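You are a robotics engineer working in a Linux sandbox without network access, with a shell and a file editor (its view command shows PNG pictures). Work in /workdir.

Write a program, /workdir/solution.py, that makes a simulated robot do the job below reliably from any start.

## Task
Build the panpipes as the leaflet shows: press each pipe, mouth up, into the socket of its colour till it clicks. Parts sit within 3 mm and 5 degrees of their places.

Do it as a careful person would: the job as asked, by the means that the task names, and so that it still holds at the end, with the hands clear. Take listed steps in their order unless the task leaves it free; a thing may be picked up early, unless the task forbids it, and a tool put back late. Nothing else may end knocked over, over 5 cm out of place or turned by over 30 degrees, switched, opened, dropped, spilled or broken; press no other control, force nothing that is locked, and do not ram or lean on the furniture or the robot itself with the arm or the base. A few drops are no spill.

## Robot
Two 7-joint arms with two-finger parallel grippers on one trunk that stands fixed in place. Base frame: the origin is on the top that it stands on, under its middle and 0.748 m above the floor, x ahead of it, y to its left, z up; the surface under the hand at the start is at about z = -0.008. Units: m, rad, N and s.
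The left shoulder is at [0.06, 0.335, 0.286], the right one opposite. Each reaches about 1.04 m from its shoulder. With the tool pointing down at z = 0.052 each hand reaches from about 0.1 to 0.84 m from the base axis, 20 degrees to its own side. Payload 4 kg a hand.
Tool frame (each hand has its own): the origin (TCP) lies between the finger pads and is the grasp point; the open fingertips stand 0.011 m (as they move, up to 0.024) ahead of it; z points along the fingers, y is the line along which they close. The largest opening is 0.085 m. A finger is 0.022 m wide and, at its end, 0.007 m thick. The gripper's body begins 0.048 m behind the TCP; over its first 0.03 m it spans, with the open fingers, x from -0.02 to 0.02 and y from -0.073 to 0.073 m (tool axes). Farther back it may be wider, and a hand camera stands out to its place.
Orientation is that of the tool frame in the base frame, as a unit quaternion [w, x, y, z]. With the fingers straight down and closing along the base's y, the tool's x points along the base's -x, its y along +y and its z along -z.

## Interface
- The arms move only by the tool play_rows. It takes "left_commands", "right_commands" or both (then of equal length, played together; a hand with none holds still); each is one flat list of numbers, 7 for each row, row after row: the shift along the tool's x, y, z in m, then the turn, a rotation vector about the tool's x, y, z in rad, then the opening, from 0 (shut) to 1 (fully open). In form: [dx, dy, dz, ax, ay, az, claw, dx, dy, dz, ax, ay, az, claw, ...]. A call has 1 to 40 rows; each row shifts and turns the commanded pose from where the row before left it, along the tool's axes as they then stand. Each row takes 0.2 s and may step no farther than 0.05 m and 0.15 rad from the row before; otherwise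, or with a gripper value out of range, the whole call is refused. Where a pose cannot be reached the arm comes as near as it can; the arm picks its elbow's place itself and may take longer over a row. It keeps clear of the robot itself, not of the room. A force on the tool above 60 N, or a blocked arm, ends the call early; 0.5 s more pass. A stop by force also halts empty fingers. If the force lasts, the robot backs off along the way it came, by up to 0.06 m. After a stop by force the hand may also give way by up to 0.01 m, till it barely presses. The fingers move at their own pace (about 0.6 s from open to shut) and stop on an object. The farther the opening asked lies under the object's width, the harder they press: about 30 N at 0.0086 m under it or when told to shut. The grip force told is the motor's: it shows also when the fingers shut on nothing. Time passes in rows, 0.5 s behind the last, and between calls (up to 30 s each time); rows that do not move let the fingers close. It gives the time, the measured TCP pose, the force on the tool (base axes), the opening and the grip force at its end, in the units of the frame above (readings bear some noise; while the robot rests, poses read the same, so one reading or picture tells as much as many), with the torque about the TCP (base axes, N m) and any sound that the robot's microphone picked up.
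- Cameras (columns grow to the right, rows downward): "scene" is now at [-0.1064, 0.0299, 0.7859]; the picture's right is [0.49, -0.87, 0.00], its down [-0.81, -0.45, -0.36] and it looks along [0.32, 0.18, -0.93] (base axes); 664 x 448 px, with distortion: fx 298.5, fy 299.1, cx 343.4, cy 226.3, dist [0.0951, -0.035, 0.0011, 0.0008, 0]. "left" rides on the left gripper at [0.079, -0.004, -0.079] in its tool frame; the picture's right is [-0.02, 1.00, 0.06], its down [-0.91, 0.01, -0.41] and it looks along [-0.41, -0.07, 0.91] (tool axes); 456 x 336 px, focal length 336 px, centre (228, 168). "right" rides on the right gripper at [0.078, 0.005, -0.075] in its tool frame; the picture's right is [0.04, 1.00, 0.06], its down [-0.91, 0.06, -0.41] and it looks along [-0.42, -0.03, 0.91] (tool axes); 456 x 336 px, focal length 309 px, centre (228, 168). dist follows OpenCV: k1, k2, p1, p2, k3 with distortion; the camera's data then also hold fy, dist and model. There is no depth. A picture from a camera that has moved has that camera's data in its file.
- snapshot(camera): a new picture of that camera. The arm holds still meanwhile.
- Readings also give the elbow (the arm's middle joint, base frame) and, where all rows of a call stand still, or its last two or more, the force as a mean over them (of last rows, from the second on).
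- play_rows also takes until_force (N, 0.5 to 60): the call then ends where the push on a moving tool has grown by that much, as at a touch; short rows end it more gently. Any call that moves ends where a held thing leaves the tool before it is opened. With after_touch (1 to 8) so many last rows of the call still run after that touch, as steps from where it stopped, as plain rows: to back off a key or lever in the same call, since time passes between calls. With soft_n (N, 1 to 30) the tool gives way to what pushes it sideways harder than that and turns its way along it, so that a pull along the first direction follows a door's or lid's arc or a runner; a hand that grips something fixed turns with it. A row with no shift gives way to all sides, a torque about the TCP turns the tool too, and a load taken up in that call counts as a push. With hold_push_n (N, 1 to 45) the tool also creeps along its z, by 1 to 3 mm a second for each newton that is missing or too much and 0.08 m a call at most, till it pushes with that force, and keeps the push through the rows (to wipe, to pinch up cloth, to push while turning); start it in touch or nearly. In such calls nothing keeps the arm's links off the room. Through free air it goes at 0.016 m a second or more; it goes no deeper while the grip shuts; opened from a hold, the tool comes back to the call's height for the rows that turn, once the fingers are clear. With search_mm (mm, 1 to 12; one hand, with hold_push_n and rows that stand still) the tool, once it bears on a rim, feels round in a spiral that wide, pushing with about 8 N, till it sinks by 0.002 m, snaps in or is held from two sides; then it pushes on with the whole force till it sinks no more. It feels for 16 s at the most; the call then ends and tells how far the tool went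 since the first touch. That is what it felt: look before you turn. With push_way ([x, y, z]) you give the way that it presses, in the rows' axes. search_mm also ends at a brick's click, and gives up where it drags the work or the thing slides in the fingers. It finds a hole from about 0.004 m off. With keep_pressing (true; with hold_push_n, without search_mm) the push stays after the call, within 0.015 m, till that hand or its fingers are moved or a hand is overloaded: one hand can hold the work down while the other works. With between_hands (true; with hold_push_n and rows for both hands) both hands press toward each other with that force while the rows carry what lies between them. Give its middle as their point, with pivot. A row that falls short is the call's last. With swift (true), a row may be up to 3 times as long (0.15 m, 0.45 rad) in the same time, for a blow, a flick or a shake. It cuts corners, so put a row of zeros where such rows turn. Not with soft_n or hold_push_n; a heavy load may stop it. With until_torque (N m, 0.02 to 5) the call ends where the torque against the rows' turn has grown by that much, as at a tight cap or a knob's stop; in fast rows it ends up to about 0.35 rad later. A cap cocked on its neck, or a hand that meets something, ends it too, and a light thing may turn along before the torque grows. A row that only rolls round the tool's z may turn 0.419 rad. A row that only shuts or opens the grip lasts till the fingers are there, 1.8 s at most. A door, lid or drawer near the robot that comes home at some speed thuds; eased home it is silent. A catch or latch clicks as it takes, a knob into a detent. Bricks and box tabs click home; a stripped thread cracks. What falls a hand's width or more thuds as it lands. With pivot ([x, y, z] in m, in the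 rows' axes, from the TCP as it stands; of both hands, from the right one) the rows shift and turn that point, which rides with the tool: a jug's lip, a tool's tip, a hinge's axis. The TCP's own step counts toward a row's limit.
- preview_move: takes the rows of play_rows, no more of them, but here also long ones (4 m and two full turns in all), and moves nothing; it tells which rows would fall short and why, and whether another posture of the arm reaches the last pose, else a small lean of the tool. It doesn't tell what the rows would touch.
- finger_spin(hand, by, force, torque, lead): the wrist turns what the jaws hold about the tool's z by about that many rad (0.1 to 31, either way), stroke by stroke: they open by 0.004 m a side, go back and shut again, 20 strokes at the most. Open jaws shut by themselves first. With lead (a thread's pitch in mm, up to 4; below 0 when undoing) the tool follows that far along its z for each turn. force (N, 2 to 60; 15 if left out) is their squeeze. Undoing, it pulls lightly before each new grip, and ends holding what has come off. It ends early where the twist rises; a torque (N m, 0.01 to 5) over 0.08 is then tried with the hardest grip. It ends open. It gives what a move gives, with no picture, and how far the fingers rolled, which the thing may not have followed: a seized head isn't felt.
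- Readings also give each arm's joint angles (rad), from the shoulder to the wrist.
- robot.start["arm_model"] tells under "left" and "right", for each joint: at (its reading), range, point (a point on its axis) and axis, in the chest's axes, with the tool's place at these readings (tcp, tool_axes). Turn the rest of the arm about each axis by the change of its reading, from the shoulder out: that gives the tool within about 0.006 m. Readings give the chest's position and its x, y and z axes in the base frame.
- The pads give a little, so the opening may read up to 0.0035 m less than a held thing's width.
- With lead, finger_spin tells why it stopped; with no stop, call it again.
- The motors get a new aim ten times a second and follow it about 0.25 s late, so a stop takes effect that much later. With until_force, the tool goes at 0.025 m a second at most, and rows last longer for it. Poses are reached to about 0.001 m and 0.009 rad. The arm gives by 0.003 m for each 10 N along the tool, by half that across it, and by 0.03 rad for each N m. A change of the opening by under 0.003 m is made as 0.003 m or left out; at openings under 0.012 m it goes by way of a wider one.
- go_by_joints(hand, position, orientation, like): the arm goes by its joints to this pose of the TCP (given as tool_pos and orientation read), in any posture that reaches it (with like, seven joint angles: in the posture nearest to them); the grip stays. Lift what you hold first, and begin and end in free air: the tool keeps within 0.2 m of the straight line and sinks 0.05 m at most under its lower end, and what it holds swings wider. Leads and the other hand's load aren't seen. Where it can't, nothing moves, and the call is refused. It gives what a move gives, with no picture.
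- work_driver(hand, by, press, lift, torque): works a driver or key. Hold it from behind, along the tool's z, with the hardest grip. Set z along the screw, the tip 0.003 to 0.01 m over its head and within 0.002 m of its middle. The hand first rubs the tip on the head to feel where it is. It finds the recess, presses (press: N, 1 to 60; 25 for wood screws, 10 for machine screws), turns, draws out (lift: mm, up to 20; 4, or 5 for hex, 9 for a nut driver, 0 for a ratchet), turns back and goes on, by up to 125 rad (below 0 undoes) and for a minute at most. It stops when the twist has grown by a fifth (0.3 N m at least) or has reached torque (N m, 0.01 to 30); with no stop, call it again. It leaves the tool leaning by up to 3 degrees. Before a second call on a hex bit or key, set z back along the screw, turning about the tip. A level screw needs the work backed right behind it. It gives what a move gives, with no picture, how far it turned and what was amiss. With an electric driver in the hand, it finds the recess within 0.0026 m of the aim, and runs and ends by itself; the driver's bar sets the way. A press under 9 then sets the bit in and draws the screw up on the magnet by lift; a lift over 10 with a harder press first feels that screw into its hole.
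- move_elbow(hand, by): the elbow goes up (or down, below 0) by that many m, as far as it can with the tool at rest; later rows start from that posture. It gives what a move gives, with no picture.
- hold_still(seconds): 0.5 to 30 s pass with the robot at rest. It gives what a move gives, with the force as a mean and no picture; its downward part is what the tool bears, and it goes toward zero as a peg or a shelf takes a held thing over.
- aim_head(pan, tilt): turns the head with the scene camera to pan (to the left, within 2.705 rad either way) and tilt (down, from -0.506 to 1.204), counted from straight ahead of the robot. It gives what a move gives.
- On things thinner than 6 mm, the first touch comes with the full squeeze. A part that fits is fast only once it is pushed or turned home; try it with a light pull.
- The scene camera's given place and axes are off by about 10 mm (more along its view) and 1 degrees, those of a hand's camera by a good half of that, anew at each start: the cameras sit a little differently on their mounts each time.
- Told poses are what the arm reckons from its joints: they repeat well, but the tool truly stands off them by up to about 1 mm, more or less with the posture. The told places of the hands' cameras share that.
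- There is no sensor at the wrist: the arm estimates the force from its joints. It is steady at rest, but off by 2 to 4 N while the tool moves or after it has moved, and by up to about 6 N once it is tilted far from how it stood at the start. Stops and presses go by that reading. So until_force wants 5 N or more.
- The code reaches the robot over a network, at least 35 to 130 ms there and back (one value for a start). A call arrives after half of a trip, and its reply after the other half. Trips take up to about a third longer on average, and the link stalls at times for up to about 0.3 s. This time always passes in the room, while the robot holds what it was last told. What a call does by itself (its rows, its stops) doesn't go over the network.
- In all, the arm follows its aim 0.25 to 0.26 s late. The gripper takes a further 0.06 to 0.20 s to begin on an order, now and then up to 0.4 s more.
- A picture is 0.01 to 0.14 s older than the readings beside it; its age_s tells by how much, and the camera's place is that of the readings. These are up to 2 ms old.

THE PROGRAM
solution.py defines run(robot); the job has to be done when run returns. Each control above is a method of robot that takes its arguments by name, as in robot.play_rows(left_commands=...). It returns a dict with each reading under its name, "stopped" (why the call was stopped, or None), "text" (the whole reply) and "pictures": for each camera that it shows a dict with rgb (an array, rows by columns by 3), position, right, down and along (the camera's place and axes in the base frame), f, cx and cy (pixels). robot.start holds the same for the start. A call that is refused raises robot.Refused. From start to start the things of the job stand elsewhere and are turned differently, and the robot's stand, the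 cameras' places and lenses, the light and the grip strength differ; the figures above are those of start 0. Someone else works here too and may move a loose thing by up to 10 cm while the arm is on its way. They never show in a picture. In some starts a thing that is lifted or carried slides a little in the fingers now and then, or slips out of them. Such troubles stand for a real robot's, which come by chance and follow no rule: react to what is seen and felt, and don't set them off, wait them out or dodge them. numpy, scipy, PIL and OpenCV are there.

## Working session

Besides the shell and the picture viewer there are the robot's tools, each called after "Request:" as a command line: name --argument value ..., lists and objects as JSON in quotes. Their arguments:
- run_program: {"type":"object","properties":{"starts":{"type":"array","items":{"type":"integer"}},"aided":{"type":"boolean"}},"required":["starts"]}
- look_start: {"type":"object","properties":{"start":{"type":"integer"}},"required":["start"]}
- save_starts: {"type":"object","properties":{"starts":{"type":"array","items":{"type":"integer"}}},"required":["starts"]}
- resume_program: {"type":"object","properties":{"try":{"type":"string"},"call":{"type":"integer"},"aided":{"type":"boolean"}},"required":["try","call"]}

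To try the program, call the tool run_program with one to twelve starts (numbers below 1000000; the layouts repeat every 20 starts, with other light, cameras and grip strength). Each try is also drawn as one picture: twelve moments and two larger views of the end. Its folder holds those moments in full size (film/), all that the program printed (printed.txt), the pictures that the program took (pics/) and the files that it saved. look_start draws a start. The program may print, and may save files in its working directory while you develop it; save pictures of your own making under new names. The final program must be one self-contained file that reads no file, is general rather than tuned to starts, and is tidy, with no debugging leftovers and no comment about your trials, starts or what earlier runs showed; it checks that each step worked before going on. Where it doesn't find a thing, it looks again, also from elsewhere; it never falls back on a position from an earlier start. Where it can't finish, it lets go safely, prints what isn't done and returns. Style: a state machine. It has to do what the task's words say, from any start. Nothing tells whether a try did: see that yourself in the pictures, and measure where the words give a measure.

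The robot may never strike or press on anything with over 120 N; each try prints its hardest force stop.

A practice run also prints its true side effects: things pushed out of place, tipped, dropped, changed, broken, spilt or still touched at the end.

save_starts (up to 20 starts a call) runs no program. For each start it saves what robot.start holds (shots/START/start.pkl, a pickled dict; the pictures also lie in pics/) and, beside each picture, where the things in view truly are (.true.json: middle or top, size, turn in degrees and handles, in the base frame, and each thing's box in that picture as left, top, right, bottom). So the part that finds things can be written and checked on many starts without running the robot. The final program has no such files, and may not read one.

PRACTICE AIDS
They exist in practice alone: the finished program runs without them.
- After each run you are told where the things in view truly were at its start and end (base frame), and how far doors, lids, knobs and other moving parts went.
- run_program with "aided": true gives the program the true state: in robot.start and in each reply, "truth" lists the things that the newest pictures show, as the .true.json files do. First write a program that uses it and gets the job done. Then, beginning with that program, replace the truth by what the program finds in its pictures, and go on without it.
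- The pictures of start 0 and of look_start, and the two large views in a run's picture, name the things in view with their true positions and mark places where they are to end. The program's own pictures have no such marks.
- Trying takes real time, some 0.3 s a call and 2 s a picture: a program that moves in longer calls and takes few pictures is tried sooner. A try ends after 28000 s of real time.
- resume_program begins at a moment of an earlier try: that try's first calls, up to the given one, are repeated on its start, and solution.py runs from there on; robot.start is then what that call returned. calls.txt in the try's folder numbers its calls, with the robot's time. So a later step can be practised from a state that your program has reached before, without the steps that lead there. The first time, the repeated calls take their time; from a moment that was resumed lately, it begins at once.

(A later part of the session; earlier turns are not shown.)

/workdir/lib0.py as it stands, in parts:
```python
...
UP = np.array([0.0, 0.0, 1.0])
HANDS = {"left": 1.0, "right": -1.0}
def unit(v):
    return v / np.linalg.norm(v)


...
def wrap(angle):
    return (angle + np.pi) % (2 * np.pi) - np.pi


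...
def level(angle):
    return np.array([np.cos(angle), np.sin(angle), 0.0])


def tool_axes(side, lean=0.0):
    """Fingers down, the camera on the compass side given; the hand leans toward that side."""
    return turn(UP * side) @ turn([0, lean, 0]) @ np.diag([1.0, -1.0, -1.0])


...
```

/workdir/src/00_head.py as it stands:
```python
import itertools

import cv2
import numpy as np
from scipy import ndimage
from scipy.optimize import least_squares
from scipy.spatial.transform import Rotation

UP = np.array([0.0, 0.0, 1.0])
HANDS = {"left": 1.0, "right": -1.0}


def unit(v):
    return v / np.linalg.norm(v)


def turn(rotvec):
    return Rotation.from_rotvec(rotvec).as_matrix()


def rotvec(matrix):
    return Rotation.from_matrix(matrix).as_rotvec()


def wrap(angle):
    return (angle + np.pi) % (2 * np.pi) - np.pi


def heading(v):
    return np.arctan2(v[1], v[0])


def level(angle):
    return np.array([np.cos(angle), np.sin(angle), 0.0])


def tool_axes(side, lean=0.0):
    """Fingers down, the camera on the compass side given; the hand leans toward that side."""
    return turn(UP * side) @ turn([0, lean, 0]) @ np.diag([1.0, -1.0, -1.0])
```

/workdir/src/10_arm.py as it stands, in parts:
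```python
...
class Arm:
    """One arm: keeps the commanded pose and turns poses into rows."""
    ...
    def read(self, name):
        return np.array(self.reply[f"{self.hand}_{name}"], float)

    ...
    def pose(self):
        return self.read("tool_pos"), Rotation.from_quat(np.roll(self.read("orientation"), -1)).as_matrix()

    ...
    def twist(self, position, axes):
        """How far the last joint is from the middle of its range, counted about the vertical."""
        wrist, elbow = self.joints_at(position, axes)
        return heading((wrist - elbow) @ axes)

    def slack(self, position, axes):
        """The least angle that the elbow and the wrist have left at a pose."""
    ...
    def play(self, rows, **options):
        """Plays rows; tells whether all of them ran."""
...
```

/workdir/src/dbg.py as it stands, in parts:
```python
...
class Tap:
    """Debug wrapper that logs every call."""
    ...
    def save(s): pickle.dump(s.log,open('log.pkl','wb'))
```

View /tmp/m.png

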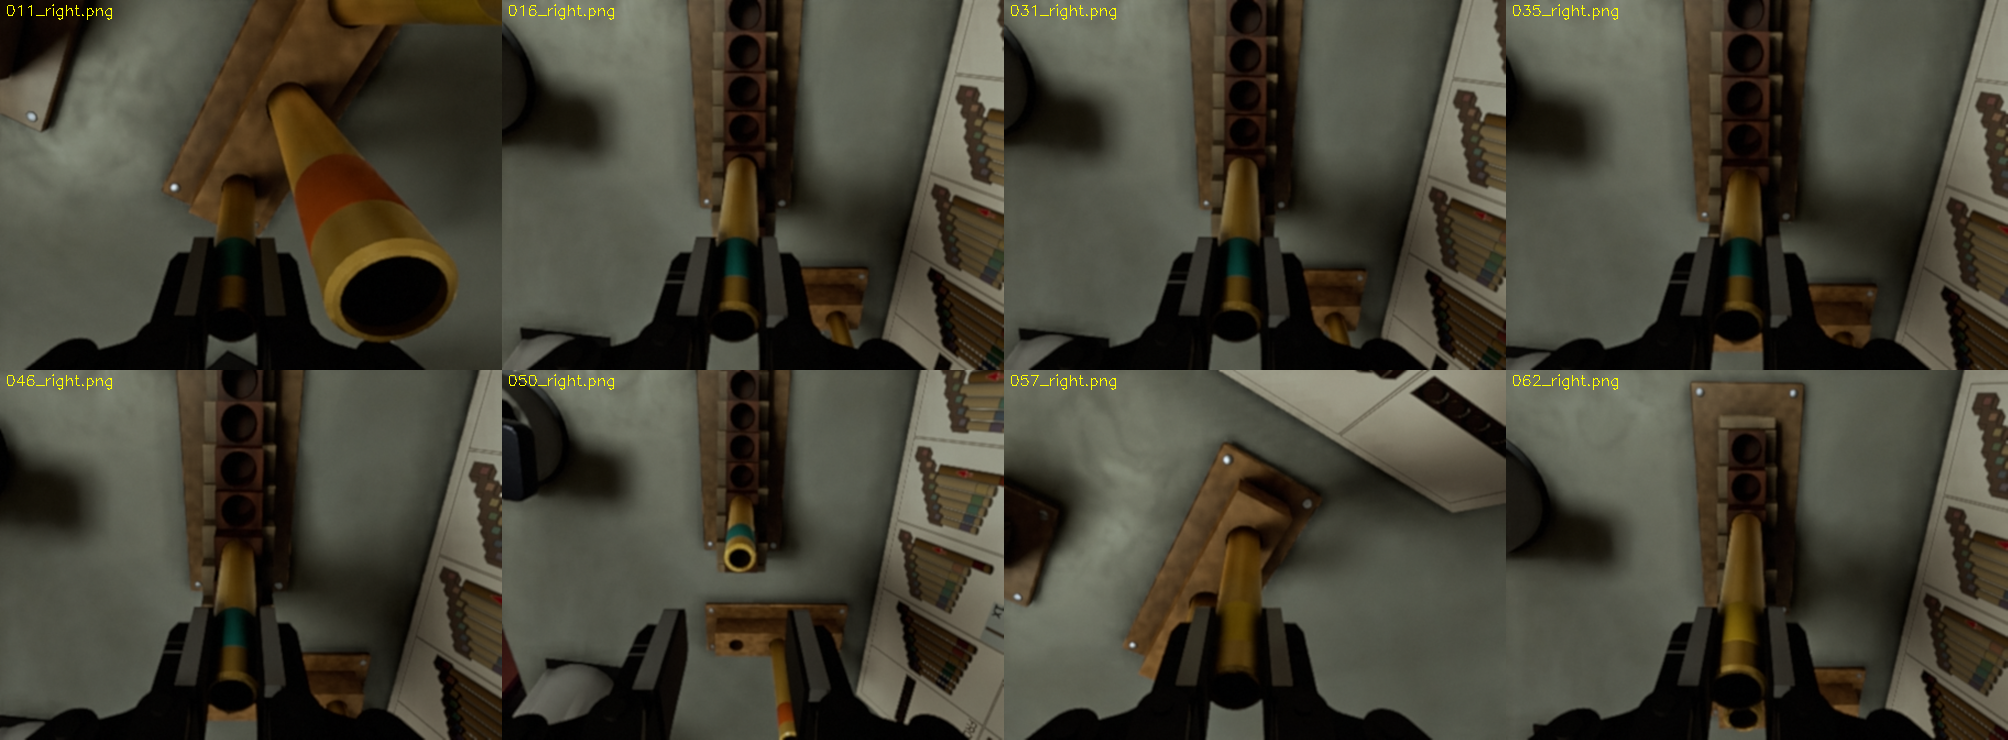

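```bash
cd /workdir; python3 - <<'E'
import pickle
log=pickle.load(open('runs/008_start1/log.pkl','rb'))
ks=set()
for n,k,r in log: ks|=set(r)
print(ks)
print(log[27][2]['text']); print(log[55][2]['text'][-400:])
print([i for i,(n,k,r) in enumerate(log) if 'click' in r['text']])
E
cat > src/x_phys2.py <<'E'

def run(robot):
    robot=Tap(robot)
    a=Arm(robot,'right');a.opening=0
    def tr(n):
        robot.snapshot(camera='right'); t=robot.truth[n+' banded pipe']; print('TRUTH',n,t['centre'],t['tilt'],t['foot_top_z'],robot.truth['panpipe shoe']['centre'])
    for i in range(14):
        a.play([[0,0,0.0012,0,0,0,0]])
        if a.read('force')[2]>50: break
    tr('teal')
    robot.save()
E
cat src/00_head.py src/10_arm.py src/20_rings.py src/dbg.py src/x_phys2.py > solution.py
```

```text
{'left_grasp_force', 'taken', 'left_orientation', 'stopped', 'right_elbow', 'right_mean force', 'stopped in row 15 (right hand)', 'head pan, tilt', 'time_s', 'right_grip_width', 'left_ft_torque', 'chest position', 'pictures', 'stopped in row 6 (right hand)', 'right_ft_torque', 'left_tool_pos', 'left_grip_width', 'every row is in reach', 'arm_model', 'right_force', "right joints allow a turn about the tool's z of", 'right_joint angles', 'left_mean force', 'right_orientation', 'truth', 'left_force', 'left_joint angles', 'right_grasp_force', 'chest axes', 'left_elbow', 'text', 'right_tool_pos'}
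time_s: 42.6
left_tool_pos: [0.3401, 0.3198, 0.4453]
left_orientation: [-0.001, 0.92, -0.392, 0.0]
left_force: [-0.1, 0.6, -0.5]
left_ft_torque: [-0.02, -0.06, -0.05]
left_grip_width: 0.0853
left_grasp_force: 0.2
left_joint angles: [-0.054, -0.072, -0.077, 1.484, -0.005, 1.728, 0.78]
left_elbow: [0.029, 0.3342, 0.705]
right_tool_pos: [0.2272, -0.0041, 0.1813]
right_orientation: [0.0, 0.647, 0.763, 0.002]
right_force: [0.0, 0.1, 0.9]
right_ft_torque: [-0.01, -0.12, -0.07]
right_grip_width: 0.0159
right_grasp_force: 58.5
right_joint angles: [0.609, 0.361, -0.628, 1.946, 0.267, 0.913, 0.363]
right_elbow: [0.183, -0.252, 0.6809]
right joints allow a turn about the tool's z of: [3.84, -3.665]
chest position: [-0.0001, 0.0, 0.2857]
chest axes: [[1.0, 0.0, 0.0], [0.0, 1.0, 0.0], [0.0, 0.0, 1.0]]
head pan, tilt: [0.072, 1.073]
stopped in row 15 (right hand): the force on the tool changed by as much as was asked; the commanded pose now lies on the row's line, as far along as the tool got

right_ft_torque: [-0.63, 0.24, 0.05]
right_grip_width: 0.0177
right_grasp_force: 59.1
right_joint angles: [0.717, 0.442, -0.614, 1.831, 0.311, 0.974, 0.26]
right_elbow: [0.197, -0.2191, 0.6679]
right joints allow a turn about the tool's z of: [4.363, -3.665]
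chest position: [-0.0002, 0.0, 0.2857]
chest axes: [[1.0, 0.0, 0.0002], [0.0, 1.0, 0.0], [-0.0002, 0.0, 1.0]]
head pan, tilt: [0.072, 1.073]
[]
```

Request:
resume_program --try "008_start1" --call 37 --aided true

```text
start 1: the program ran to its end; ended at 55 s after 8 calls; force stops 0; side effects: pipe g is still touched; picture: runs/009_start1/film.png
truly, at the start (base frame, m): red banded pipe middle [0.329, 0.25, 0.091], turned -81.0 degrees; orange banded pipe middle [0.3, -0.181, 0.082], turned -81.0 degrees; yellow banded pipe middle [0.348, -0.173, 0.075], turned -81.0 degrees; green banded pipe middle [0.281, 0.242, 0.072], turned -81.0 degrees; teal banded pipe middle [0.252, -0.188, 0.065], turned -81.0 degrees; blue banded pipe middle [0.233, 0.234, 0.06], turned -81.0 degrees; purple banded pipe middle [0.185, 0.226, 0.055], turned -81.0 degrees; leaflet middle [0.498, -0.041, 0.136], turned -80.0 degrees; panpipe shoe middle [0.223, 0.02, 0.065], turned -81.0 degrees; storage tub middle [0.301, -0.419, 0.098], turned -38.0 degrees
truly, at the end (base frame, m): red banded pipe middle [0.329, 0.25, 0.091], turned -81.0 degrees; orange banded pipe middle [0.3, -0.181, 0.082], turned -81.0 degrees; yellow banded pipe middle [0.348, -0.173, 0.075], turned -81.0 degrees; green banded pipe middle [0.281, 0.242, 0.072], turned -81.0 degrees; teal banded pipe middle [0.227, -0.004, 0.13], turned -19.0 degrees; blue banded pipe middle [0.233, 0.234, 0.06], turned -81.0 degrees; purple banded pipe middle [0.185, 0.226, 0.055], turned -81.0 degrees; panpipe shoe middle [0.223, 0.02, 0.065], turned -80.0 degrees; leaflet middle [0.498, -0.041, 0.136], turned -80.0 degrees; storage tub middle [0.301, -0.419, 0.098], turned -38.0 degrees
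 # 1 50.5 play r [0.2271, -0.0031, 0.1809] F [-0.7, -5.8, 33.3] T [-0.58, 0.24, -0.05] w 0.0159 58.0 q [0.62, 0.37, -0.62, 1.94, 0.27, 0.92, 0.35]  
 # 2 51.4 play r [0.2269, -0.0032, 0.1808] F [-0.1, -5.1, 35.2] T [-0.67, 0.2, -0.03] w 0.0159 58.5 q [0.62, 0.36, -0.62, 1.94, 0.28, 0.92, 0.35]  
 # 3 52.1 play r [0.2272, -0.0032, 0.1808] F [-1.4, -5.8, 40.3] T [-0.68, 0.36, -0.03] w 0.0159 58.4 q [0.62, 0.37, -0.62, 1.94, 0.27, 0.92, 0.35]  
 # 4 52.9 play r [0.2272, -0.0032, 0.1799] F [0.3, -6.3, 42.0] T [-0.74, 0.29, 0.12] w 0.0159 59.3 q [0.62, 0.37, -0.62, 1.94, 0.28, 0.92, 0.35]  ['heard: snap']
 # 5 53.7 play r [0.2271, -0.0029, 0.1799] F [0.9, -7.7, 44.2] T [-0.77, 0.33, 0.11] w 0.0159 59.0 q [0.62, 0.37, -0.62, 1.94, 0.28, 0.92, 0.35]  
 # 6 54.5 play r [0.2272, -0.0031, 0.1799] F [0.5, -7.1, 46.1] T [-0.8, 0.36, 0.13] w 0.0159 58.1 q [0.62, 0.37, -0.62, 1.94, 0.28, 0.92, 0.35]  
 # 7 55.2 play r [0.2271, -0.003, 0.1799] F [0.2, -7.8, 50.4] T [-0.82, 0.38, 0.13] w 0.0159 58.8 q [0.62, 0.37, -0.62, 1.94, 0.28, 0.92, 0.35]  
 # 8 snap right
TRUTH teal [0.227, -0.004, 0.13] 0 [0.074, 0.186] [0.223, 0.02, 0.065]
```

```bash
cd /workdir; cat > src/40_plan.py <<'E'

# ---------------------------------------------------------------- room for the hand

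FINGERTIP = 0.023               # from the TCP to the tips of nearly shut fingers
FINGER_HALF = 0.011


def hand_boxes(opening):
    """The hand as boxes in tool axes (low corner, high corner), mirrored in y."""
    gap = opening * 500
    return 0.001 * np.array([
        [[-11, gap, -14], [11, gap + 10, 24]],          # pad
        [[-19, gap, -48], [19, gap + 20, -14]],         # knuckle
        [[-9, gap, -40], [9, gap + 36, -16]],           # link
        [[-9, 30, -84], [9, 70, -40]],
        [[-22, 0, -70], [22, 36, -48]],                 # body
        [[-30, 0, -100], [30, 26, -70]],
        [[-20, 0, -100], [20, 42, -70]],
        [[-37, 0, -330], [37, 19, -100]],               # wrist
        [[-30, 0, -330], [30, 30, -100]],
        [[-19, 0, -330], [19, 37, -100]],
        [[-57, 0, -122], [-28, 16, -80]],               # plug
        [[30, 0, -128], [100, 20, -92]],                # camera and its bracket
        [[60, 0, -115], [108, 22, -66]],
        [[30, 0, -166], [80, 48, -138]]])


def column(foot, top, radius):
    """A rod as a chain of balls (x, y, z, radius)."""
    inset = radius * 0.5 * unit(top - foot)
    centres = np.linspace(foot + inset, top - inset, int(1.3 * np.linalg.norm(top - foot) / radius) + 2)
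    return np.column_stack([centres, np.full(len(centres), radius)])


def post(top, radius):
    return column(top * [1, 1, 0], top, radius)


def clearance(pose, opening, balls):
    boxes = hand_boxes(opening)
    local = (balls[:, :3] - pose[0]) @ pose[1]
    local[:, 1] = abs(local[:, 1])
    gaps = np.maximum(0, np.maximum(boxes[:, 0] - local[:, None], local[:, None] - boxes[:, 1]))
    return (np.linalg.norm(gaps, axis=2).min(1) - balls[:, 3]).min()


def hand_corners(pose, opening):
    boxes = hand_boxes(opening)
    local = np.concatenate([np.column_stack([boxes[:, i, 0], sign * boxes[:, 1, 1], boxes[:, k, 2]])
                            for i, sign, k in itertools.product((0, 1), (-1, 1), (0, 1))])
    return pose[0] + local @ pose[1].T


def overhang(pose, opening, places):
    """How far the low parts of the hand stand out of the known work area, where other things may be."""
    corners = hand_corners(pose, opening)
    ways = np.array([level(angle) for angle in np.arange(0, 2 * np.pi, 0.26)]).T
    return np.max(corners[corners[:, 2] < 0.3] @ ways - (places @ ways).max(0), initial=0.0)


def grasp_pose(mouth, side, lean):
    """The pads take the pipe's upper end over as much of their length as the lean allows."""
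    axes = tool_axes(side, lean)
    from_tip = np.interp(abs(lean), [0, 0.5], [0.018, 0.011])
    return mouth - UP * 0.018 - axes[:, 2] * (FINGERTIP - from_tip), axes

E
cat src/00_head.py src/10_arm.py src/20_rings.py src/30_chart.py src/40_plan.py > lib0.py
cat > t_plan.py <<'E'
import pickle,json,time
from lib0 import *
class R: pass
NAMES='purple blue teal green yellow orange red'.split()
def short(x,w): return max(0,1-x/w)**2
for s in range(14):
    r=R(); r.start=pickle.load(open(f'shots/{s}/start.pkl','rb'))
    arms={h:Arm(r,h) for h in HANDS}
    T={t['name']:t for t in json.load(open(f'shots/{s}/pics/000_scene.true.json'))['things']}
    sh=T['panpipe shoe'];L=T['red banded pipe']['size'][2];u=level(np.radians(sh['yaw']))
    S=[np.array([*sh['centre'][:2],sh['foot_top_z'][1]])+u*a*L-UP*b*L for a,b in zip([0.382,0.268,0.149,0.026,-0.101,-0.234,-0.371],[0,.06,.128,.205,.247,.34,.444])]
    M=[np.array([*T[n+' banded pipe']['centre'][:2],T[n+' banded pipe']['foot_top_z'][1]]) for n in NAMES]
    places=np.array(S+M+[[0,0,0]])
    out=[]
    for k in range(7):
        balls=np.vstack([post(M[j],T[NAMES[j]+' banded pipe']['size'][0]/2) for j in range(k+1,7)]+[post(np.array([-0.01,0,0.2]),0.055),post(np.array([-0.03,0,0.8]),0.04)]+[post(a.shoulder+UP*0.03,0.055) for a in arms.values()])
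        res=[]
        for h,a in arms.items():
            best=None
            for side in np.radians(np.arange(0,360,10)):
                for lean in np.radians(np.arange(-45,46,7.5)):
                    g=grasp_pose(M[k],side,lean); sl=a.slack(*g)
                    if sl<0.06: continue
                    c=clearance(g,0.032,balls)
                    if c<0.003: continue
                    o=overhang(g,0.032,places); tw=a.twist(*g)
                    cost=2*abs(lean)+3*short(c,0.015)+2*short(sl,0.2)+40*max(0,o-0.06)+0.1*tw**2
                    if best is None or cost<best[0]: best=(cost,h[0],np.degrees(lean),np.degrees(wrap(side)),c*1e3,sl,o*1e3,tw)
            if best: res.append(best)
        own='l' if M[k][1]>sh['centre'][1] else 'r'
        o=[b for b in res if b[1]==own]
        if not o or o[0][0]>0.8: print(s,NAMES[k],' | '.join('%.2f %s lean %.0f side %.0f c %.0f sl %.2f o %.0f tw %.1f'%b for b in sorted(res,key=lambda b:b[1]!=own)))
E
time python3 t_plan.py
```

```text
0 purple 1.12 r lean 30 side 130 c 15 sl 0.17 o 61 tw 0.3 | 1.16 l lean 7 side 150 c 14 sl 0.53 o 71 tw -2.1
0 blue 1.06 r lean 0 side 150 c 8 sl 0.23 o 59 tw 1.9 | 1.32 l lean -7 side -130 c 11 sl 0.64 o 76 tw -1.3
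0 teal 3.47 l lean 45 side -80 c 3 sl 0.27 o 15 tw -0.1 | 0.96 r lean 7 side -20 c 9 sl 0.85 o 56 tw -1.6
0 green 1.42 l lean 38 side -100 c 15 sl 0.15 o 20 tw -0.2 | 0.46 r lean -7 side 30 c 14 sl 0.83 o 62 tw -0.9
0 yellow 1.31 l lean 38 side -70 c 20 sl 0.19 o 29 tw 0.0 | 1.18 r lean 22 side -50 c 13 sl 0.51 o 25 tw -1.9
1 purple 1.40 l lean 38 side -100 c 12 sl 0.23 o 42 tw -0.2 | 0.40 r lean 0 side -20 c 16 sl 0.78 o 63 tw -1.7
1 blue 1.41 l lean 7 side -20 c 10 sl 0.08 o 55 tw 0.1 | 0.26 r lean 0 side -20 c 15 sl 0.84 o 59 tw -1.6
2 purple 1.47 r lean 30 side 110 c 11 sl 0.14 o 57 tw 0.2 | 1.26 l lean -15 side -50 c 10 sl 0.37 o 70 tw 0.8
3 purple 1.32 r lean 38 side 100 c 15 sl 0.19 o 45 tw 0.1 | 1.08 l lean -22 side -60 c 16 sl 0.19 o 66 tw 0.8
4 purple 1.18 r lean 7 side 40 c 7 sl 0.19 o 61 tw 0.1 | 0.80 l lean 0 side 40 c 10 sl 0.80 o 63 tw 1.9
4 blue 0.98 l lean 7 side -20 c 11 sl 0.10 o 58 tw 0.2 | 0.30 r lean 0 side -20 c 17 sl 0.82 o 61 tw -1.6
5 purple 1.35 r lean 38 side 120 c 13 sl 0.21 o 50 tw 0.3 | 1.24 l lean 7 side 150 c 13 sl 0.63 o 71 tw -2.3
5 blue 0.94 l lean 15 side -20 c 10 sl 0.16 o 52 tw 0.1 | 0.27 r lean 0 side -20 c 18 sl 0.82 o 59 tw -1.7
5 teal 1.18 l lean 22 side -110 c 10 sl 0.17 o 23 tw -0.6 | 0.78 r lean -15 side 30 c 12 sl 0.59 o 59 tw -1.0
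6 teal 0.90 r lean 15 side 10 c 11 sl 0.15 o 61 tw -0.3 | 0.34 l lean 0 side 20 c 17 sl 0.78 o 61 tw 1.7
7 purple 0.94 r lean 22 side 130 c 14 sl 0.21 o 63 tw 0.6 | 1.25 l lean 7 side 150 c 13 sl 0.51 o 71 tw -2.3
7 blue 1.60 l lean 0 side -30 c 5 sl 0.18 o 63 tw -0.3 | 1.39 r lean 15 side -180 c 11 sl 0.61 o 67 tw 1.7
7 teal 0.82 l lean 15 side -20 c 13 sl 0.13 o 57 tw 0.0 | 0.34 r lean 0 side -30 c 18 sl 0.64 o 59 tw -1.8
8 purple 1.01 r lean 15 side 130 c 12 sl 0.15 o 65 tw 0.7 | 1.17 l lean -15 side -50 c 12 sl 0.22 o 72 tw 0.7
9 purple 1.48 r lean 30 side 130 c 10 sl 0.18 o 61 tw 0.4 | 1.23 l lean 7 side 160 c 15 sl 0.57 o 73 tw -2.1
9 blue 0.97 r lean 0 side 160 c 10 sl 0.36 o 64 tw 2.3 | 1.07 l lean 0 side 160 c 10 sl 0.58 o 64 tw -2.5
9 teal 1.63 l lean 38 side -100 c 10 sl 0.20 o 42 tw -0.2 | 0.47 r lean 0 side -20 c 13 sl 0.82 o 63 tw -1.7
9 green 1.36 l lean 30 side -100 c 11 sl 0.17 o 24 tw -0.3 | 0.39 r lean 0 side -20 c 13 sl 0.79 o 62 tw -1.6
9 yellow 1.06 l lean 0 side -20 c 12 sl 0.07 o 61 tw -0.0 | 0.41 r lean 0 side -10 c 15 sl 0.65 o 65 tw -1.4
10 purple 1.62 r lean 38 side 100 c 11 sl 0.17 o 45 tw 0.2 | 1.57 l lean -22 side -60 c 9 sl 0.20 o 66 tw 0.7
11 purple 1.29 r lean 22 side 130 c 10 sl 0.19 o 63 tw 0.6 | 1.07 l lean -15 side -40 c 13 sl 0.30 o 70 tw 0.9
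11 blue 1.14 l lean 7 side -20 c 9 sl 0.12 o 59 tw -0.0 | 0.37 r lean 0 side -30 c 13 sl 0.62 o 57 tw -1.8
12 purple 1.50 r lean 38 side 100 c 11 sl 0.21 o 59 tw 0.1 | 1.36 l lean -22 side -60 c 13 sl 0.21 o 71 tw 1.0
12 blue 1.67 l lean 15 side -30 c 6 sl 0.15 o 58 tw 0.2 | 0.42 r lean 0 side -40 c 15 sl 0.76 o 58 tw -2.0
12 teal 0.81 l lean 22 side -60 c 32 sl 0.18 o 26 tw 0.0 | 0.46 r lean 0 side -40 c 35 sl 0.78 o 60 tw -2.1
12 yellow 1.80 r lean 22 side 60 c 10 sl 0.29 o 78 tw 0.2 | 0.67 l lean 0 side 140 c 14 sl 0.52 o 61 tw -2.5
13 blue 0.27 r lean 0 side 20 c 18 sl 0.26 o 64 tw -1.0
13 teal 1.35 l lean 38 side -20 c 15 sl 0.17 o 44 tw -0.0 | 1.00 r lean 22 side -20 c 19 sl 0.48 o 52 tw -1.5
13 green 1.26 l lean 7 side 0 c 20 sl 0.11 o 76 tw -0.1 | 0.36 r lean -7 side 20 c 23 sl 0.26 o 60 tw -1.0
real	0m18.354s
user	0m17.691s
sys	0m0.205s
```

```bash
cd /workdir && ls && ls src runs && cat src/00_head.py src/10_arm.py
```

```text
dump.py
explore_base.py
hand_shape.py
leaf.py
lib0.py
mont.py
pics
pr.sh
runs
shots
solution.py
src
start0
t_chart.py
t_plan.py
t_rings.py
runs:
002_start1
004_start1
006_start1
007_start0
007_start1
007_start12
007_start3
007_start33
008_start1
009_start1

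src:
00_head.py
10_arm.py
20_rings.py
30_chart.py
40_plan.py
dbg.py
x_collect.py
x_phys.py
x_phys2.py
import itertools

import cv2
import numpy as np
from scipy import ndimage
from scipy.optimize import least_squares
from scipy.spatial.transform import Rotation

UP = np.array([0.0, 0.0, 1.0])
HANDS = {"left": 1.0, "right": -1.0}


def unit(v):
    return v / np.linalg.norm(v)


def turn(rotvec):
    return Rotation.from_rotvec(rotvec).as_matrix()


def rotvec(matrix):
    return Rotation.from_matrix(matrix).as_rotvec()


def wrap(angle):
    return (angle + np.pi) % (2 * np.pi) - np.pi


def heading(v):
    return np.arctan2(v[1], v[0])


def level(angle):
    return np.array([np.cos(angle), np.sin(angle), 0.0])


def tool_axes(side, lean=0.0):
    """Fingers down, the camera on the compass side given; the hand leans toward that side."""
    return turn(UP * side) @ turn([0, lean, 0]) @ np.diag([1.0, -1.0, -1.0])


# ---------------------------------------------------------------- arms

WRIST_BACK = 0.31               # from the TCP back to the wrist joint
UPPER_ARM, FOREARM = 0.421, 0.314
FULL_OPENING = 0.085
FREE_Z = 0.36                   # a TCP this high passes over all that stands on the top


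class Trouble(Exception):
    """A step did not work out."""


class Arm:
    """One arm: keeps the commanded pose and turns poses into rows."""

    def __init__(self, robot, hand):
        self.robot, self.hand = robot, hand
        self.model = robot.start["arm_model"][hand]
        self.chest = np.array(robot.start["chest position"])
        self.shoulder = self.chest + np.append(self.model["point"][0][:2], self.model["point"][1][2])
        self.reply = robot.start
        self.opening = FULL_OPENING
        self.aim = self.pose

    def read(self, name):
        return np.array(self.reply[f"{self.hand}_{name}"], float)

    @property
    def pose(self):
        return self.read("tool_pos"), Rotation.from_quat(np.roll(self.read("orientation"), -1)).as_matrix()

    def joints_at(self, position, axes):
        """Wrist and elbow for a pose, with the elbow up."""
        wrist = position - WRIST_BACK * axes[:, 2]
        span = np.linalg.norm(wrist - self.shoulder)
        line = (wrist - self.shoulder) / span
        along = np.clip((UPPER_ARM ** 2 - FOREARM ** 2 + span ** 2) / (2 * span), 0, UPPER_ARM)
        elbow = self.shoulder + along * line + np.sqrt(UPPER_ARM ** 2 - along ** 2) * unit(UP - line[2] * line)
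        return wrist, elbow

    def twist(self, position, axes):
        """How far the last joint is from the middle of its range, counted about the vertical."""
        wrist, elbow = self.joints_at(position, axes)
        return heading((wrist - elbow) @ axes)

    def slack(self, position, axes):
        """The least angle that the elbow and the wrist have left at a pose."""
        wrist, elbow = self.joints_at(position, axes)
        cosine = (np.sum((wrist - self.shoulder) ** 2) - UPPER_ARM ** 2 - FOREARM ** 2) / (2 * UPPER_ARM * FOREARM)
        fold = np.arccos(np.clip(cosine, -1, 1))
        bend = np.arccos(np.clip(unit(wrist - elbow) @ axes[:, 2], -1, 1))
        limits = np.array(self.model["range"])[:, 1]
        return min(limits[3] - fold, fold - 0.4, limits[5] - bend, bend - 0.2,
                   limits[6] - abs(self.twist(position, axes)))

    def posture(self, position, axes):
        """Joint angles for a pose, with the elbow up."""
        points, spindles = np.array(self.model["point"]), np.array(self.model["axis"])
        elbow = self.joints_at(position, axes)[1]

        def misses(angles):
            spin, shift = np.eye(3), self.chest
            for joint, change in enumerate(angles - self.model["at"]):
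                if joint == 3:
                    elbow_miss = spin @ points[3] + shift - elbow
                step = turn(unit(spindles[joint]) * change)
                spin, shift = spin @ step, shift + spin @ (points[joint] - step @ points[joint])
            tool = spin @ np.array(self.model["tool_axes"]).T
            return np.concatenate([spin @ self.model["tcp"] + shift - position, 0.2 * (tool - axes).ravel(),
                                   0.3 * elbow_miss, 0.03 * angles[[2, 4]]])

        seeds = ([swing, 0.2, 0, 1.6, 0, 1.2, roll] for swing in (-0.8, 0.8) for roll in (-1.5, 1.5))
        return wrap(min((least_squares(misses, seed, max_nfev=25) for seed in seeds), key=lambda fit: fit.cost).x)

    def rows(self, path, step=0.04, turn_step=0.14):
        position, axes = self.aim
        rows = []
        for next_position, next_axes in path:
            shift, spin = next_position - position, rotvec(axes.T @ next_axes)
            count = int(max(1, np.ceil(np.linalg.norm(shift) / step), np.ceil(np.linalg.norm(spin) / turn_step)))
            for i in range(count):
                local = shift @ axes @ turn(spin * i / count) / count
                rows.append([*local, *spin / count, self.opening / FULL_OPENING])
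            position, axes = next_position, next_axes
        return rows

    def commands(self, rows):
        return {f"{self.hand}_commands": [float(value) for row in rows for value in row]}

    def play(self, rows, **options):
        """Plays rows; tells whether all of them ran."""
        for first in range(0, len(rows), 40):
            self.reply = self.robot.play_rows(**self.commands(rows[first:first + 40]), **options)
            if self.reply["stopped"]:
                self.aim = self.pose
                return False
            for row in rows[first:first + 40]:
                self.aim = self.aim[0] + self.aim[1] @ row[:3], self.aim[1] @ turn(row[3:6])
        return True

    def reaches(self, path):
        rows = self.rows(path, step=0.2, turn_step=0.6)
        return "fall short" not in self.robot.preview_move(**self.commands(rows))["text"]

    def is_at(self, position, axes, within=0.004):
        now, now_axes = self.pose
        return np.linalg.norm(now - position) < within and np.linalg.norm(rotvec(now_axes.T @ axes)) < 8 * within

    def follow(self, path, **steps):
        """Moves through free air and checks that the hand arrived."""
        if not (self.play(self.rows(path, **steps)) and self.is_at(*path[-1])):
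            self.aim = self.pose
            raise Trouble(f"the {self.hand} hand did not arrive ({self.reply['stopped']})")

    def sweep(self, start, end):
        """A straight path that turns about the vertical the way the last joint allows."""
        bearings = [heading(self.joints_at(*pose)[0] - self.shoulder) for pose in (start, end)]
        wanted = self.twist(*end) - self.twist(*start) + bearings[1] - bearings[0]
        swing = wanted + wrap(heading(end[1][:, 1]) - heading(start[1][:, 1]) - wanted)
        tip = rotvec((turn(UP * swing) @ start[1]).T @ end[1])
        shares = np.linspace(0, 1, int(abs(swing) / 0.5) + 2)[1:]
        return [(start[0] + (end[0] - start[0]) * s, turn(UP * swing * s) @ start[1] @ turn(tip * s)) for s in shares]

    def rise(self, height):
        position, axes = self.aim
        if position[2] < height - 0.002:
            self.follow([(np.append(position[:2], height), axes)])

    def repose(self, position, axes):
        """Goes by the joints, high over the top, to a pose with the elbow up."""
        self.rise(FREE_Z)
        position = np.append(position[:2], max(position[2], FREE_Z))
        quaternion = np.roll(Rotation.from_matrix(axes).as_quat(), 1)
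        try:
            self.reply = self.robot.go_by_joints(hand=self.hand, position=position.tolist(),
                                                 orientation=quaternion.tolist(),
                                                 like=self.posture(position, axes).tolist())
        except self.robot.Refused as refusal:
            raise Trouble(f"the {self.hand} arm finds no way: {refusal}") from refusal
        self.aim = position, axes
        if self.reply["stopped"] or not self.is_at(position, axes):
            self.aim = self.pose
            raise Trouble(f"the {self.hand} hand did not arrive ({self.reply['stopped']})")

    def travel(self, position, axes, over):
        """Goes up to the height `over`, across, and down to the pose."""
        start = np.append(self.aim[0][:2], max(self.aim[0][2], over)), self.aim[1]
        end = np.append(position[:2], max(position[2], over)), axes
        path = [start] + self.sweep(start, end) + [(position, axes)]
        if not self.reaches(path):
            self.repose(position, axes)
            path = path[-1:]
            if not self.reaches(path):
                raise Trouble(f"the {self.hand} arm does not reach")
        self.follow(path)

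    def grip(self, opening):
        self.opening = opening
        self.play(self.rows([self.aim]))
        return float(self.read("grip_width"))

    def park(self):
        position = self.shoulder + [0.28, -0.01 * HANDS[self.hand], 0.16]
        if np.linalg.norm(self.aim[0] - position) > 0.01:
            self.repose(position, tool_axes(-0.8 * HANDS[self.hand]))
```

```bash
cd /workdir && cat src/20_rings.py src/30_chart.py
```

```text
# ---------------------------------------------------------------- pictures

class View:
    """A hand camera's picture and the level, dark, round openings in it."""

    def __init__(self, hand, picture):
        self.hand = hand
        self.rgb = np.asarray(picture["rgb"], np.float32)
        self.position = np.array(picture["position"], float)
        self.axes = np.array([picture["right"], picture["down"], picture["along"]], float).T
        self.f = picture["f"]
        self.middle = np.array([picture["cx"], picture["cy"]]) - 0.5
        self.grey = self.rgb @ np.array([0.6, 0.35, 0.05], np.float32)

    def camera(self, mount):
        """Place and axes of the camera, corrected by its shift, its turn and its arm's offset."""
        return self.position + self.axes @ mount[:3] + mount[6:], self.axes @ turn(mount[3:6])

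    def pixels(self, rays):
        return self.middle + self.f * rays[..., :2] / np.maximum(rays[..., 2:], 1e-6)

    def project(self, points, mount):
        position, axes = self.camera(mount)
        return self.pixels((points - position) @ axes)

    def ray(self, pixel, mount):
        return unit(self.camera(mount)[1] @ np.append((pixel - self.middle) / self.f, 1.0))

    def sample(self, pixels, image=None):
        image = self.grey if image is None else image
        pixels = np.asarray(pixels, np.float32)
        return cv2.remap(image, pixels[..., 0], pixels[..., 1], cv2.INTER_CUBIC,
                         borderMode=cv2.BORDER_REPLICATE)

    def inside(self, pixels, margin=1):
        rows, columns = self.grey.shape
        return np.all((pixels > margin) & (pixels < np.array([columns, rows]) - 1 - margin), axis=-1)

    def plan_pixels(self, plan):
        """Pixels of points in the plan: the picture as if taken straight down, where level
        circles are true circles."""
        rays = np.concatenate([plan, np.full(plan.shape[:-1] + (1,), -self.f)], axis=-1)
        return self.pixels(rays @ self.axes)

    def find_rings(self):
        rows, columns = self.grey.shape
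        corners = np.array([self.ray(np.array(c), np.zeros(9))
                            for c in itertools.product((0, columns), (0, rows))])
        corners = self.f * np.clip(corners[:, :2] / np.maximum(-corners[:, 2:], 0.05), -1.1, 1.1)
        low, high = corners.min(0), corners.max(0)
        plan = np.dstack(np.meshgrid(np.arange(low[0], high[0]), np.arange(low[1], high[1])))
        pixels = self.plan_pixels(plan)
        image = np.log(np.maximum(cv2.GaussianBlur(self.sample(pixels), (0, 0), 1.0), 0) + 6)
        gx, gy = (cv2.Sobel(image, cv2.CV_32F, *d) / 8 for d in ((1, 0), (0, 1)))
        weight = (self.inside(pixels) / (np.hypot(gx, gy) + 0.03)).astype(np.float32)
        radii = 3.6 * 1.11 ** np.arange(20)
        scores = []
        for radius in radii:
            x, y = np.meshgrid(*[np.arange(-int(radius + 3), int(radius + 3) + 1)] * 2)
            r = np.hypot(x, y) + 1e-9
            ring = np.exp(-0.5 * ((r - radius) / 0.7) ** 2)
            ring /= ring.sum() * r
            scores.append(cv2.filter2D(gx * weight, -1, ring * x) + cv2.filter2D(gy * weight, -1, ring * y))
        best, which = np.max(scores, axis=0), np.argmax(scores, axis=0)
        peaks = np.argwhere((best > 0.42) & (best == cv2.dilate(best, np.ones((9, 9)))))
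        rings = [self.fit_ring(plan[i, j], radii[which[i, j]]) for i, j in peaks]
        return [ring for ring in rings if ring]

    def fit_ring(self, centre, radius):
        angles = np.linspace(0, 2 * np.pi, 48, endpoint=False)
        spokes = np.stack([np.cos(angles), np.sin(angles)], axis=1)
        steps = np.arange(-2.5, 2.6, 0.25)
        design = np.column_stack([spokes, np.ones(len(spokes))])
        for _ in range(3):
            pixels = self.plan_pixels(centre + spokes[:, None] * (radius + steps)[None, :, None])
            profile = np.sqrt(np.maximum(self.sample(pixels), 0) + 4)
            slope = ndimage.gaussian_filter(profile, (0.8, 2.5), (0, 1), mode=("wrap", "nearest"))
            crest = np.maximum(slope - 0.7 * slope.max(1, keepdims=True), 0) + 1e-9
            edge = crest @ steps / crest.sum(1)
            strength = slope.max(1) * self.inside(pixels).all(1)
            strength = np.clip(strength / max(np.median(strength), 1e-3), 0, 1)
            weight = strength
            for _ in range(6):
                fit = np.linalg.lstsq(design * weight[:, None], edge * weight, rcond=None)[0]
                miss = edge - design @ fit
                weight = strength / np.sqrt(1 + (miss / 0.35) ** 4)
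            centre, radius = centre + fit[:2], radius + fit[2]
        support = np.mean((np.abs(miss) < 0.35 + 0.02 * radius) & (strength > 0.25))
        if support < 0.7 or radius < 3.4:
            return None
        hole, rim = (np.median(self.sample(self.plan_pixels(centre + spokes[None] * r), self.rgb)[0], axis=0)
                     for r in (0.6 * radius, 1.12 * radius + 0.6))
        if rim[0] < 1.35 * hole[0] + 3:
            return None
        return {"pixel": self.plan_pixels(centre), "spread": radius / self.f,
                "support": support, "hole": hole, "rim": rim}


class Mark:
    """A level round opening in the room: a pipe's mouth or a socket."""

    def __init__(self, at, radius):
        self.at, self.radius = at, radius


class Chart:
    """The marks seen so far, fitted together with the errors of both cameras' mounts."""

    def __init__(self):
        self.views, self.marks = [], []
        self.mounts = {hand: np.zeros(9) for hand in HANDS}
        self.doubt = {hand: 0.02 for hand in HANDS}

    def misses(self, view, marks):
        """For each mark and ring: how far the ring's ray passes the mark, if their sizes agree."""
        if not (marks and view.rings):
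            return np.ones((len(marks), len(view.rings)))
        mount = self.mounts[view.hand]
        rays = np.array([view.ray(ring["pixel"], mount) for ring in view.rings])
        offsets = np.array([mark.at for mark in marks]) - view.camera(mount)[0]
        sizes = np.outer(-offsets[:, 2] / [mark.radius for mark in marks], [ring["spread"] for ring in view.rings])
        return np.where(abs(sizes - 1) < 0.17, np.linalg.norm(np.cross(offsets[:, None], rays), axis=2), 1.0)

    def link(self, view):
        """Ties the rings to marks wherever only one pairing is possible."""
        near = self.misses(view, self.marks) < self.doubt[view.hand]
        for ring, column in zip(view.rings, near.T):
            ring["explained"] = column.any()
            if column.sum() == 1 and near[column].sum() == 1:
                ring["mark"] = self.marks[column.argmax()]
            elif ring.get("mark") not in itertools.compress(self.marks, column):
                ring["mark"] = None

    def sightings(self, mark):
        return [(view, ring) for view in self.views for ring in view.rings if ring["mark"] is mark]

    def cross(self, sightings):
        """The mark in which the rays of these rings meet."""
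        origins = np.array([view.camera(self.mounts[view.hand])[0] for view, _ in sightings])
        rays = np.array([view.ray(ring["pixel"], self.mounts[view.hand]) for view, ring in sightings])
        across = np.eye(3) - rays[:, :, None] * rays[:, None, :]
        at = np.linalg.lstsq(across.sum(0), np.einsum("nij,nj->i", across, origins), rcond=None)[0]
        radii = (origins[:, 2] - at[2]) * [ring["spread"] for _, ring in sightings]
        miss = np.linalg.norm(np.cross(at - origins, rays), axis=1).max()
        sound = (miss < 0.002 and 0.01 < at[2] < 0.25 and 0.0035 < radii.min()
                 and radii.max() < min(0.014, 1.15 * radii.min()) and (rays @ rays.T).min() < 0.985)
        return (Mark(at, radii.mean()), miss) if sound else (None, None)

    def discover(self, hand):
        """New marks from rings that several of this hand's pictures agree on."""
        views = [view for view in self.views if view.hand == hand]
        spare = [(view, ring) for view in views for ring in view.rings if not ring["explained"]]
        offers = []
        for pair in itertools.combinations([s for s in spare if s[1]["support"] > 0.8], 2):
            mark, miss = self.cross(pair) if pair[0][0] is not pair[1][0] else (None, None)
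            if mark:
                votes = sum((self.misses(view, [mark]) < 0.003).any() for view in views)
                offers.append((-votes, miss, mark, pair))
        for _, _, mark, pair in sorted(offers, key=lambda offer: offer[:2]):
            if (not any(ring["mark"] for _, ring in pair)
                    and all(np.linalg.norm((mark.at - old.at)[:2]) > 0.013 for old in self.marks)):
                self.marks.append(mark)
                for view in views:
                    for ring in itertools.compress(view.rings, self.misses(view, [mark])[0] < 0.003):
                        ring["mark"] = mark

    def adjust(self):
        """Bundle adjustment of the marks and the mounts."""
        used = [(view, [ring for ring in view.rings if ring["mark"]]) for view in self.views]
        used = [(view, list(HANDS).index(view.hand), [self.marks.index(ring["mark"]) for ring in rings],
                 np.array([ring["pixel"] for ring in rings]),
                 np.array([[0.3 + 3 * (1 - ring["support"])] for ring in rings])) for view, rings in used if rings]
        spread = np.repeat([0.005, 0.008, 0.0006], 3)

        def misses(x):
            mounts, points = x[:18].reshape(2, 9), x[18:].reshape(-1, 3)
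            pixels = np.concatenate([((view.project(points[which], mounts[hand]) - seen) / noise).ravel()
                                     for view, hand, which, seen, noise in used])
            return np.append(pixels / (1 + (pixels / 2) ** 2) ** 0.25, mounts / spread)

        fit = least_squares(misses, np.concatenate([*self.mounts.values(), *[mark.at for mark in self.marks]]),
                            x_scale=0.005, max_nfev=30)
        covariance = np.linalg.pinv(fit.jac.T @ fit.jac)
        aim_error = np.array([[1, 0, 0, 0, 0.25, 0], [0, 1, 0, -0.25, 0, 0], [0, 0, 0.4, 0, 0, 0.1]])
        for i, hand in enumerate(HANDS):
            self.mounts[hand] = fit.x[9 * i:9 * i + 9]
            block = covariance[9 * i:9 * i + 6, 9 * i:9 * i + 6]
            self.doubt[hand] = min(0.02, 0.003 + 3 * np.sqrt(np.trace(aim_error @ block @ aim_error.T)))
        for mark, at in zip(self.marks, fit.x[18:].reshape(-1, 3)):
            mark.at = at
            mark.radius = np.median([ring["spread"] * (view.camera(self.mounts[view.hand])[0][2] - at[2])
                                     for view, ring in self.sightings(mark)])

    def add(self, view):
        view.rings = view.find_rings()
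        self.views.append(view)
        for _ in range(2):
            for old in self.views:
                self.link(old)
            for mark in [mark for mark in self.marks if len(self.sightings(mark)) < 2]:
                self.forget(mark)
            self.discover(view.hand)
            if self.marks:
                self.adjust()

    def forget(self, mark):
        for _, ring in self.sightings(mark):
            ring["mark"] = None
        self.marks.remove(mark)
```

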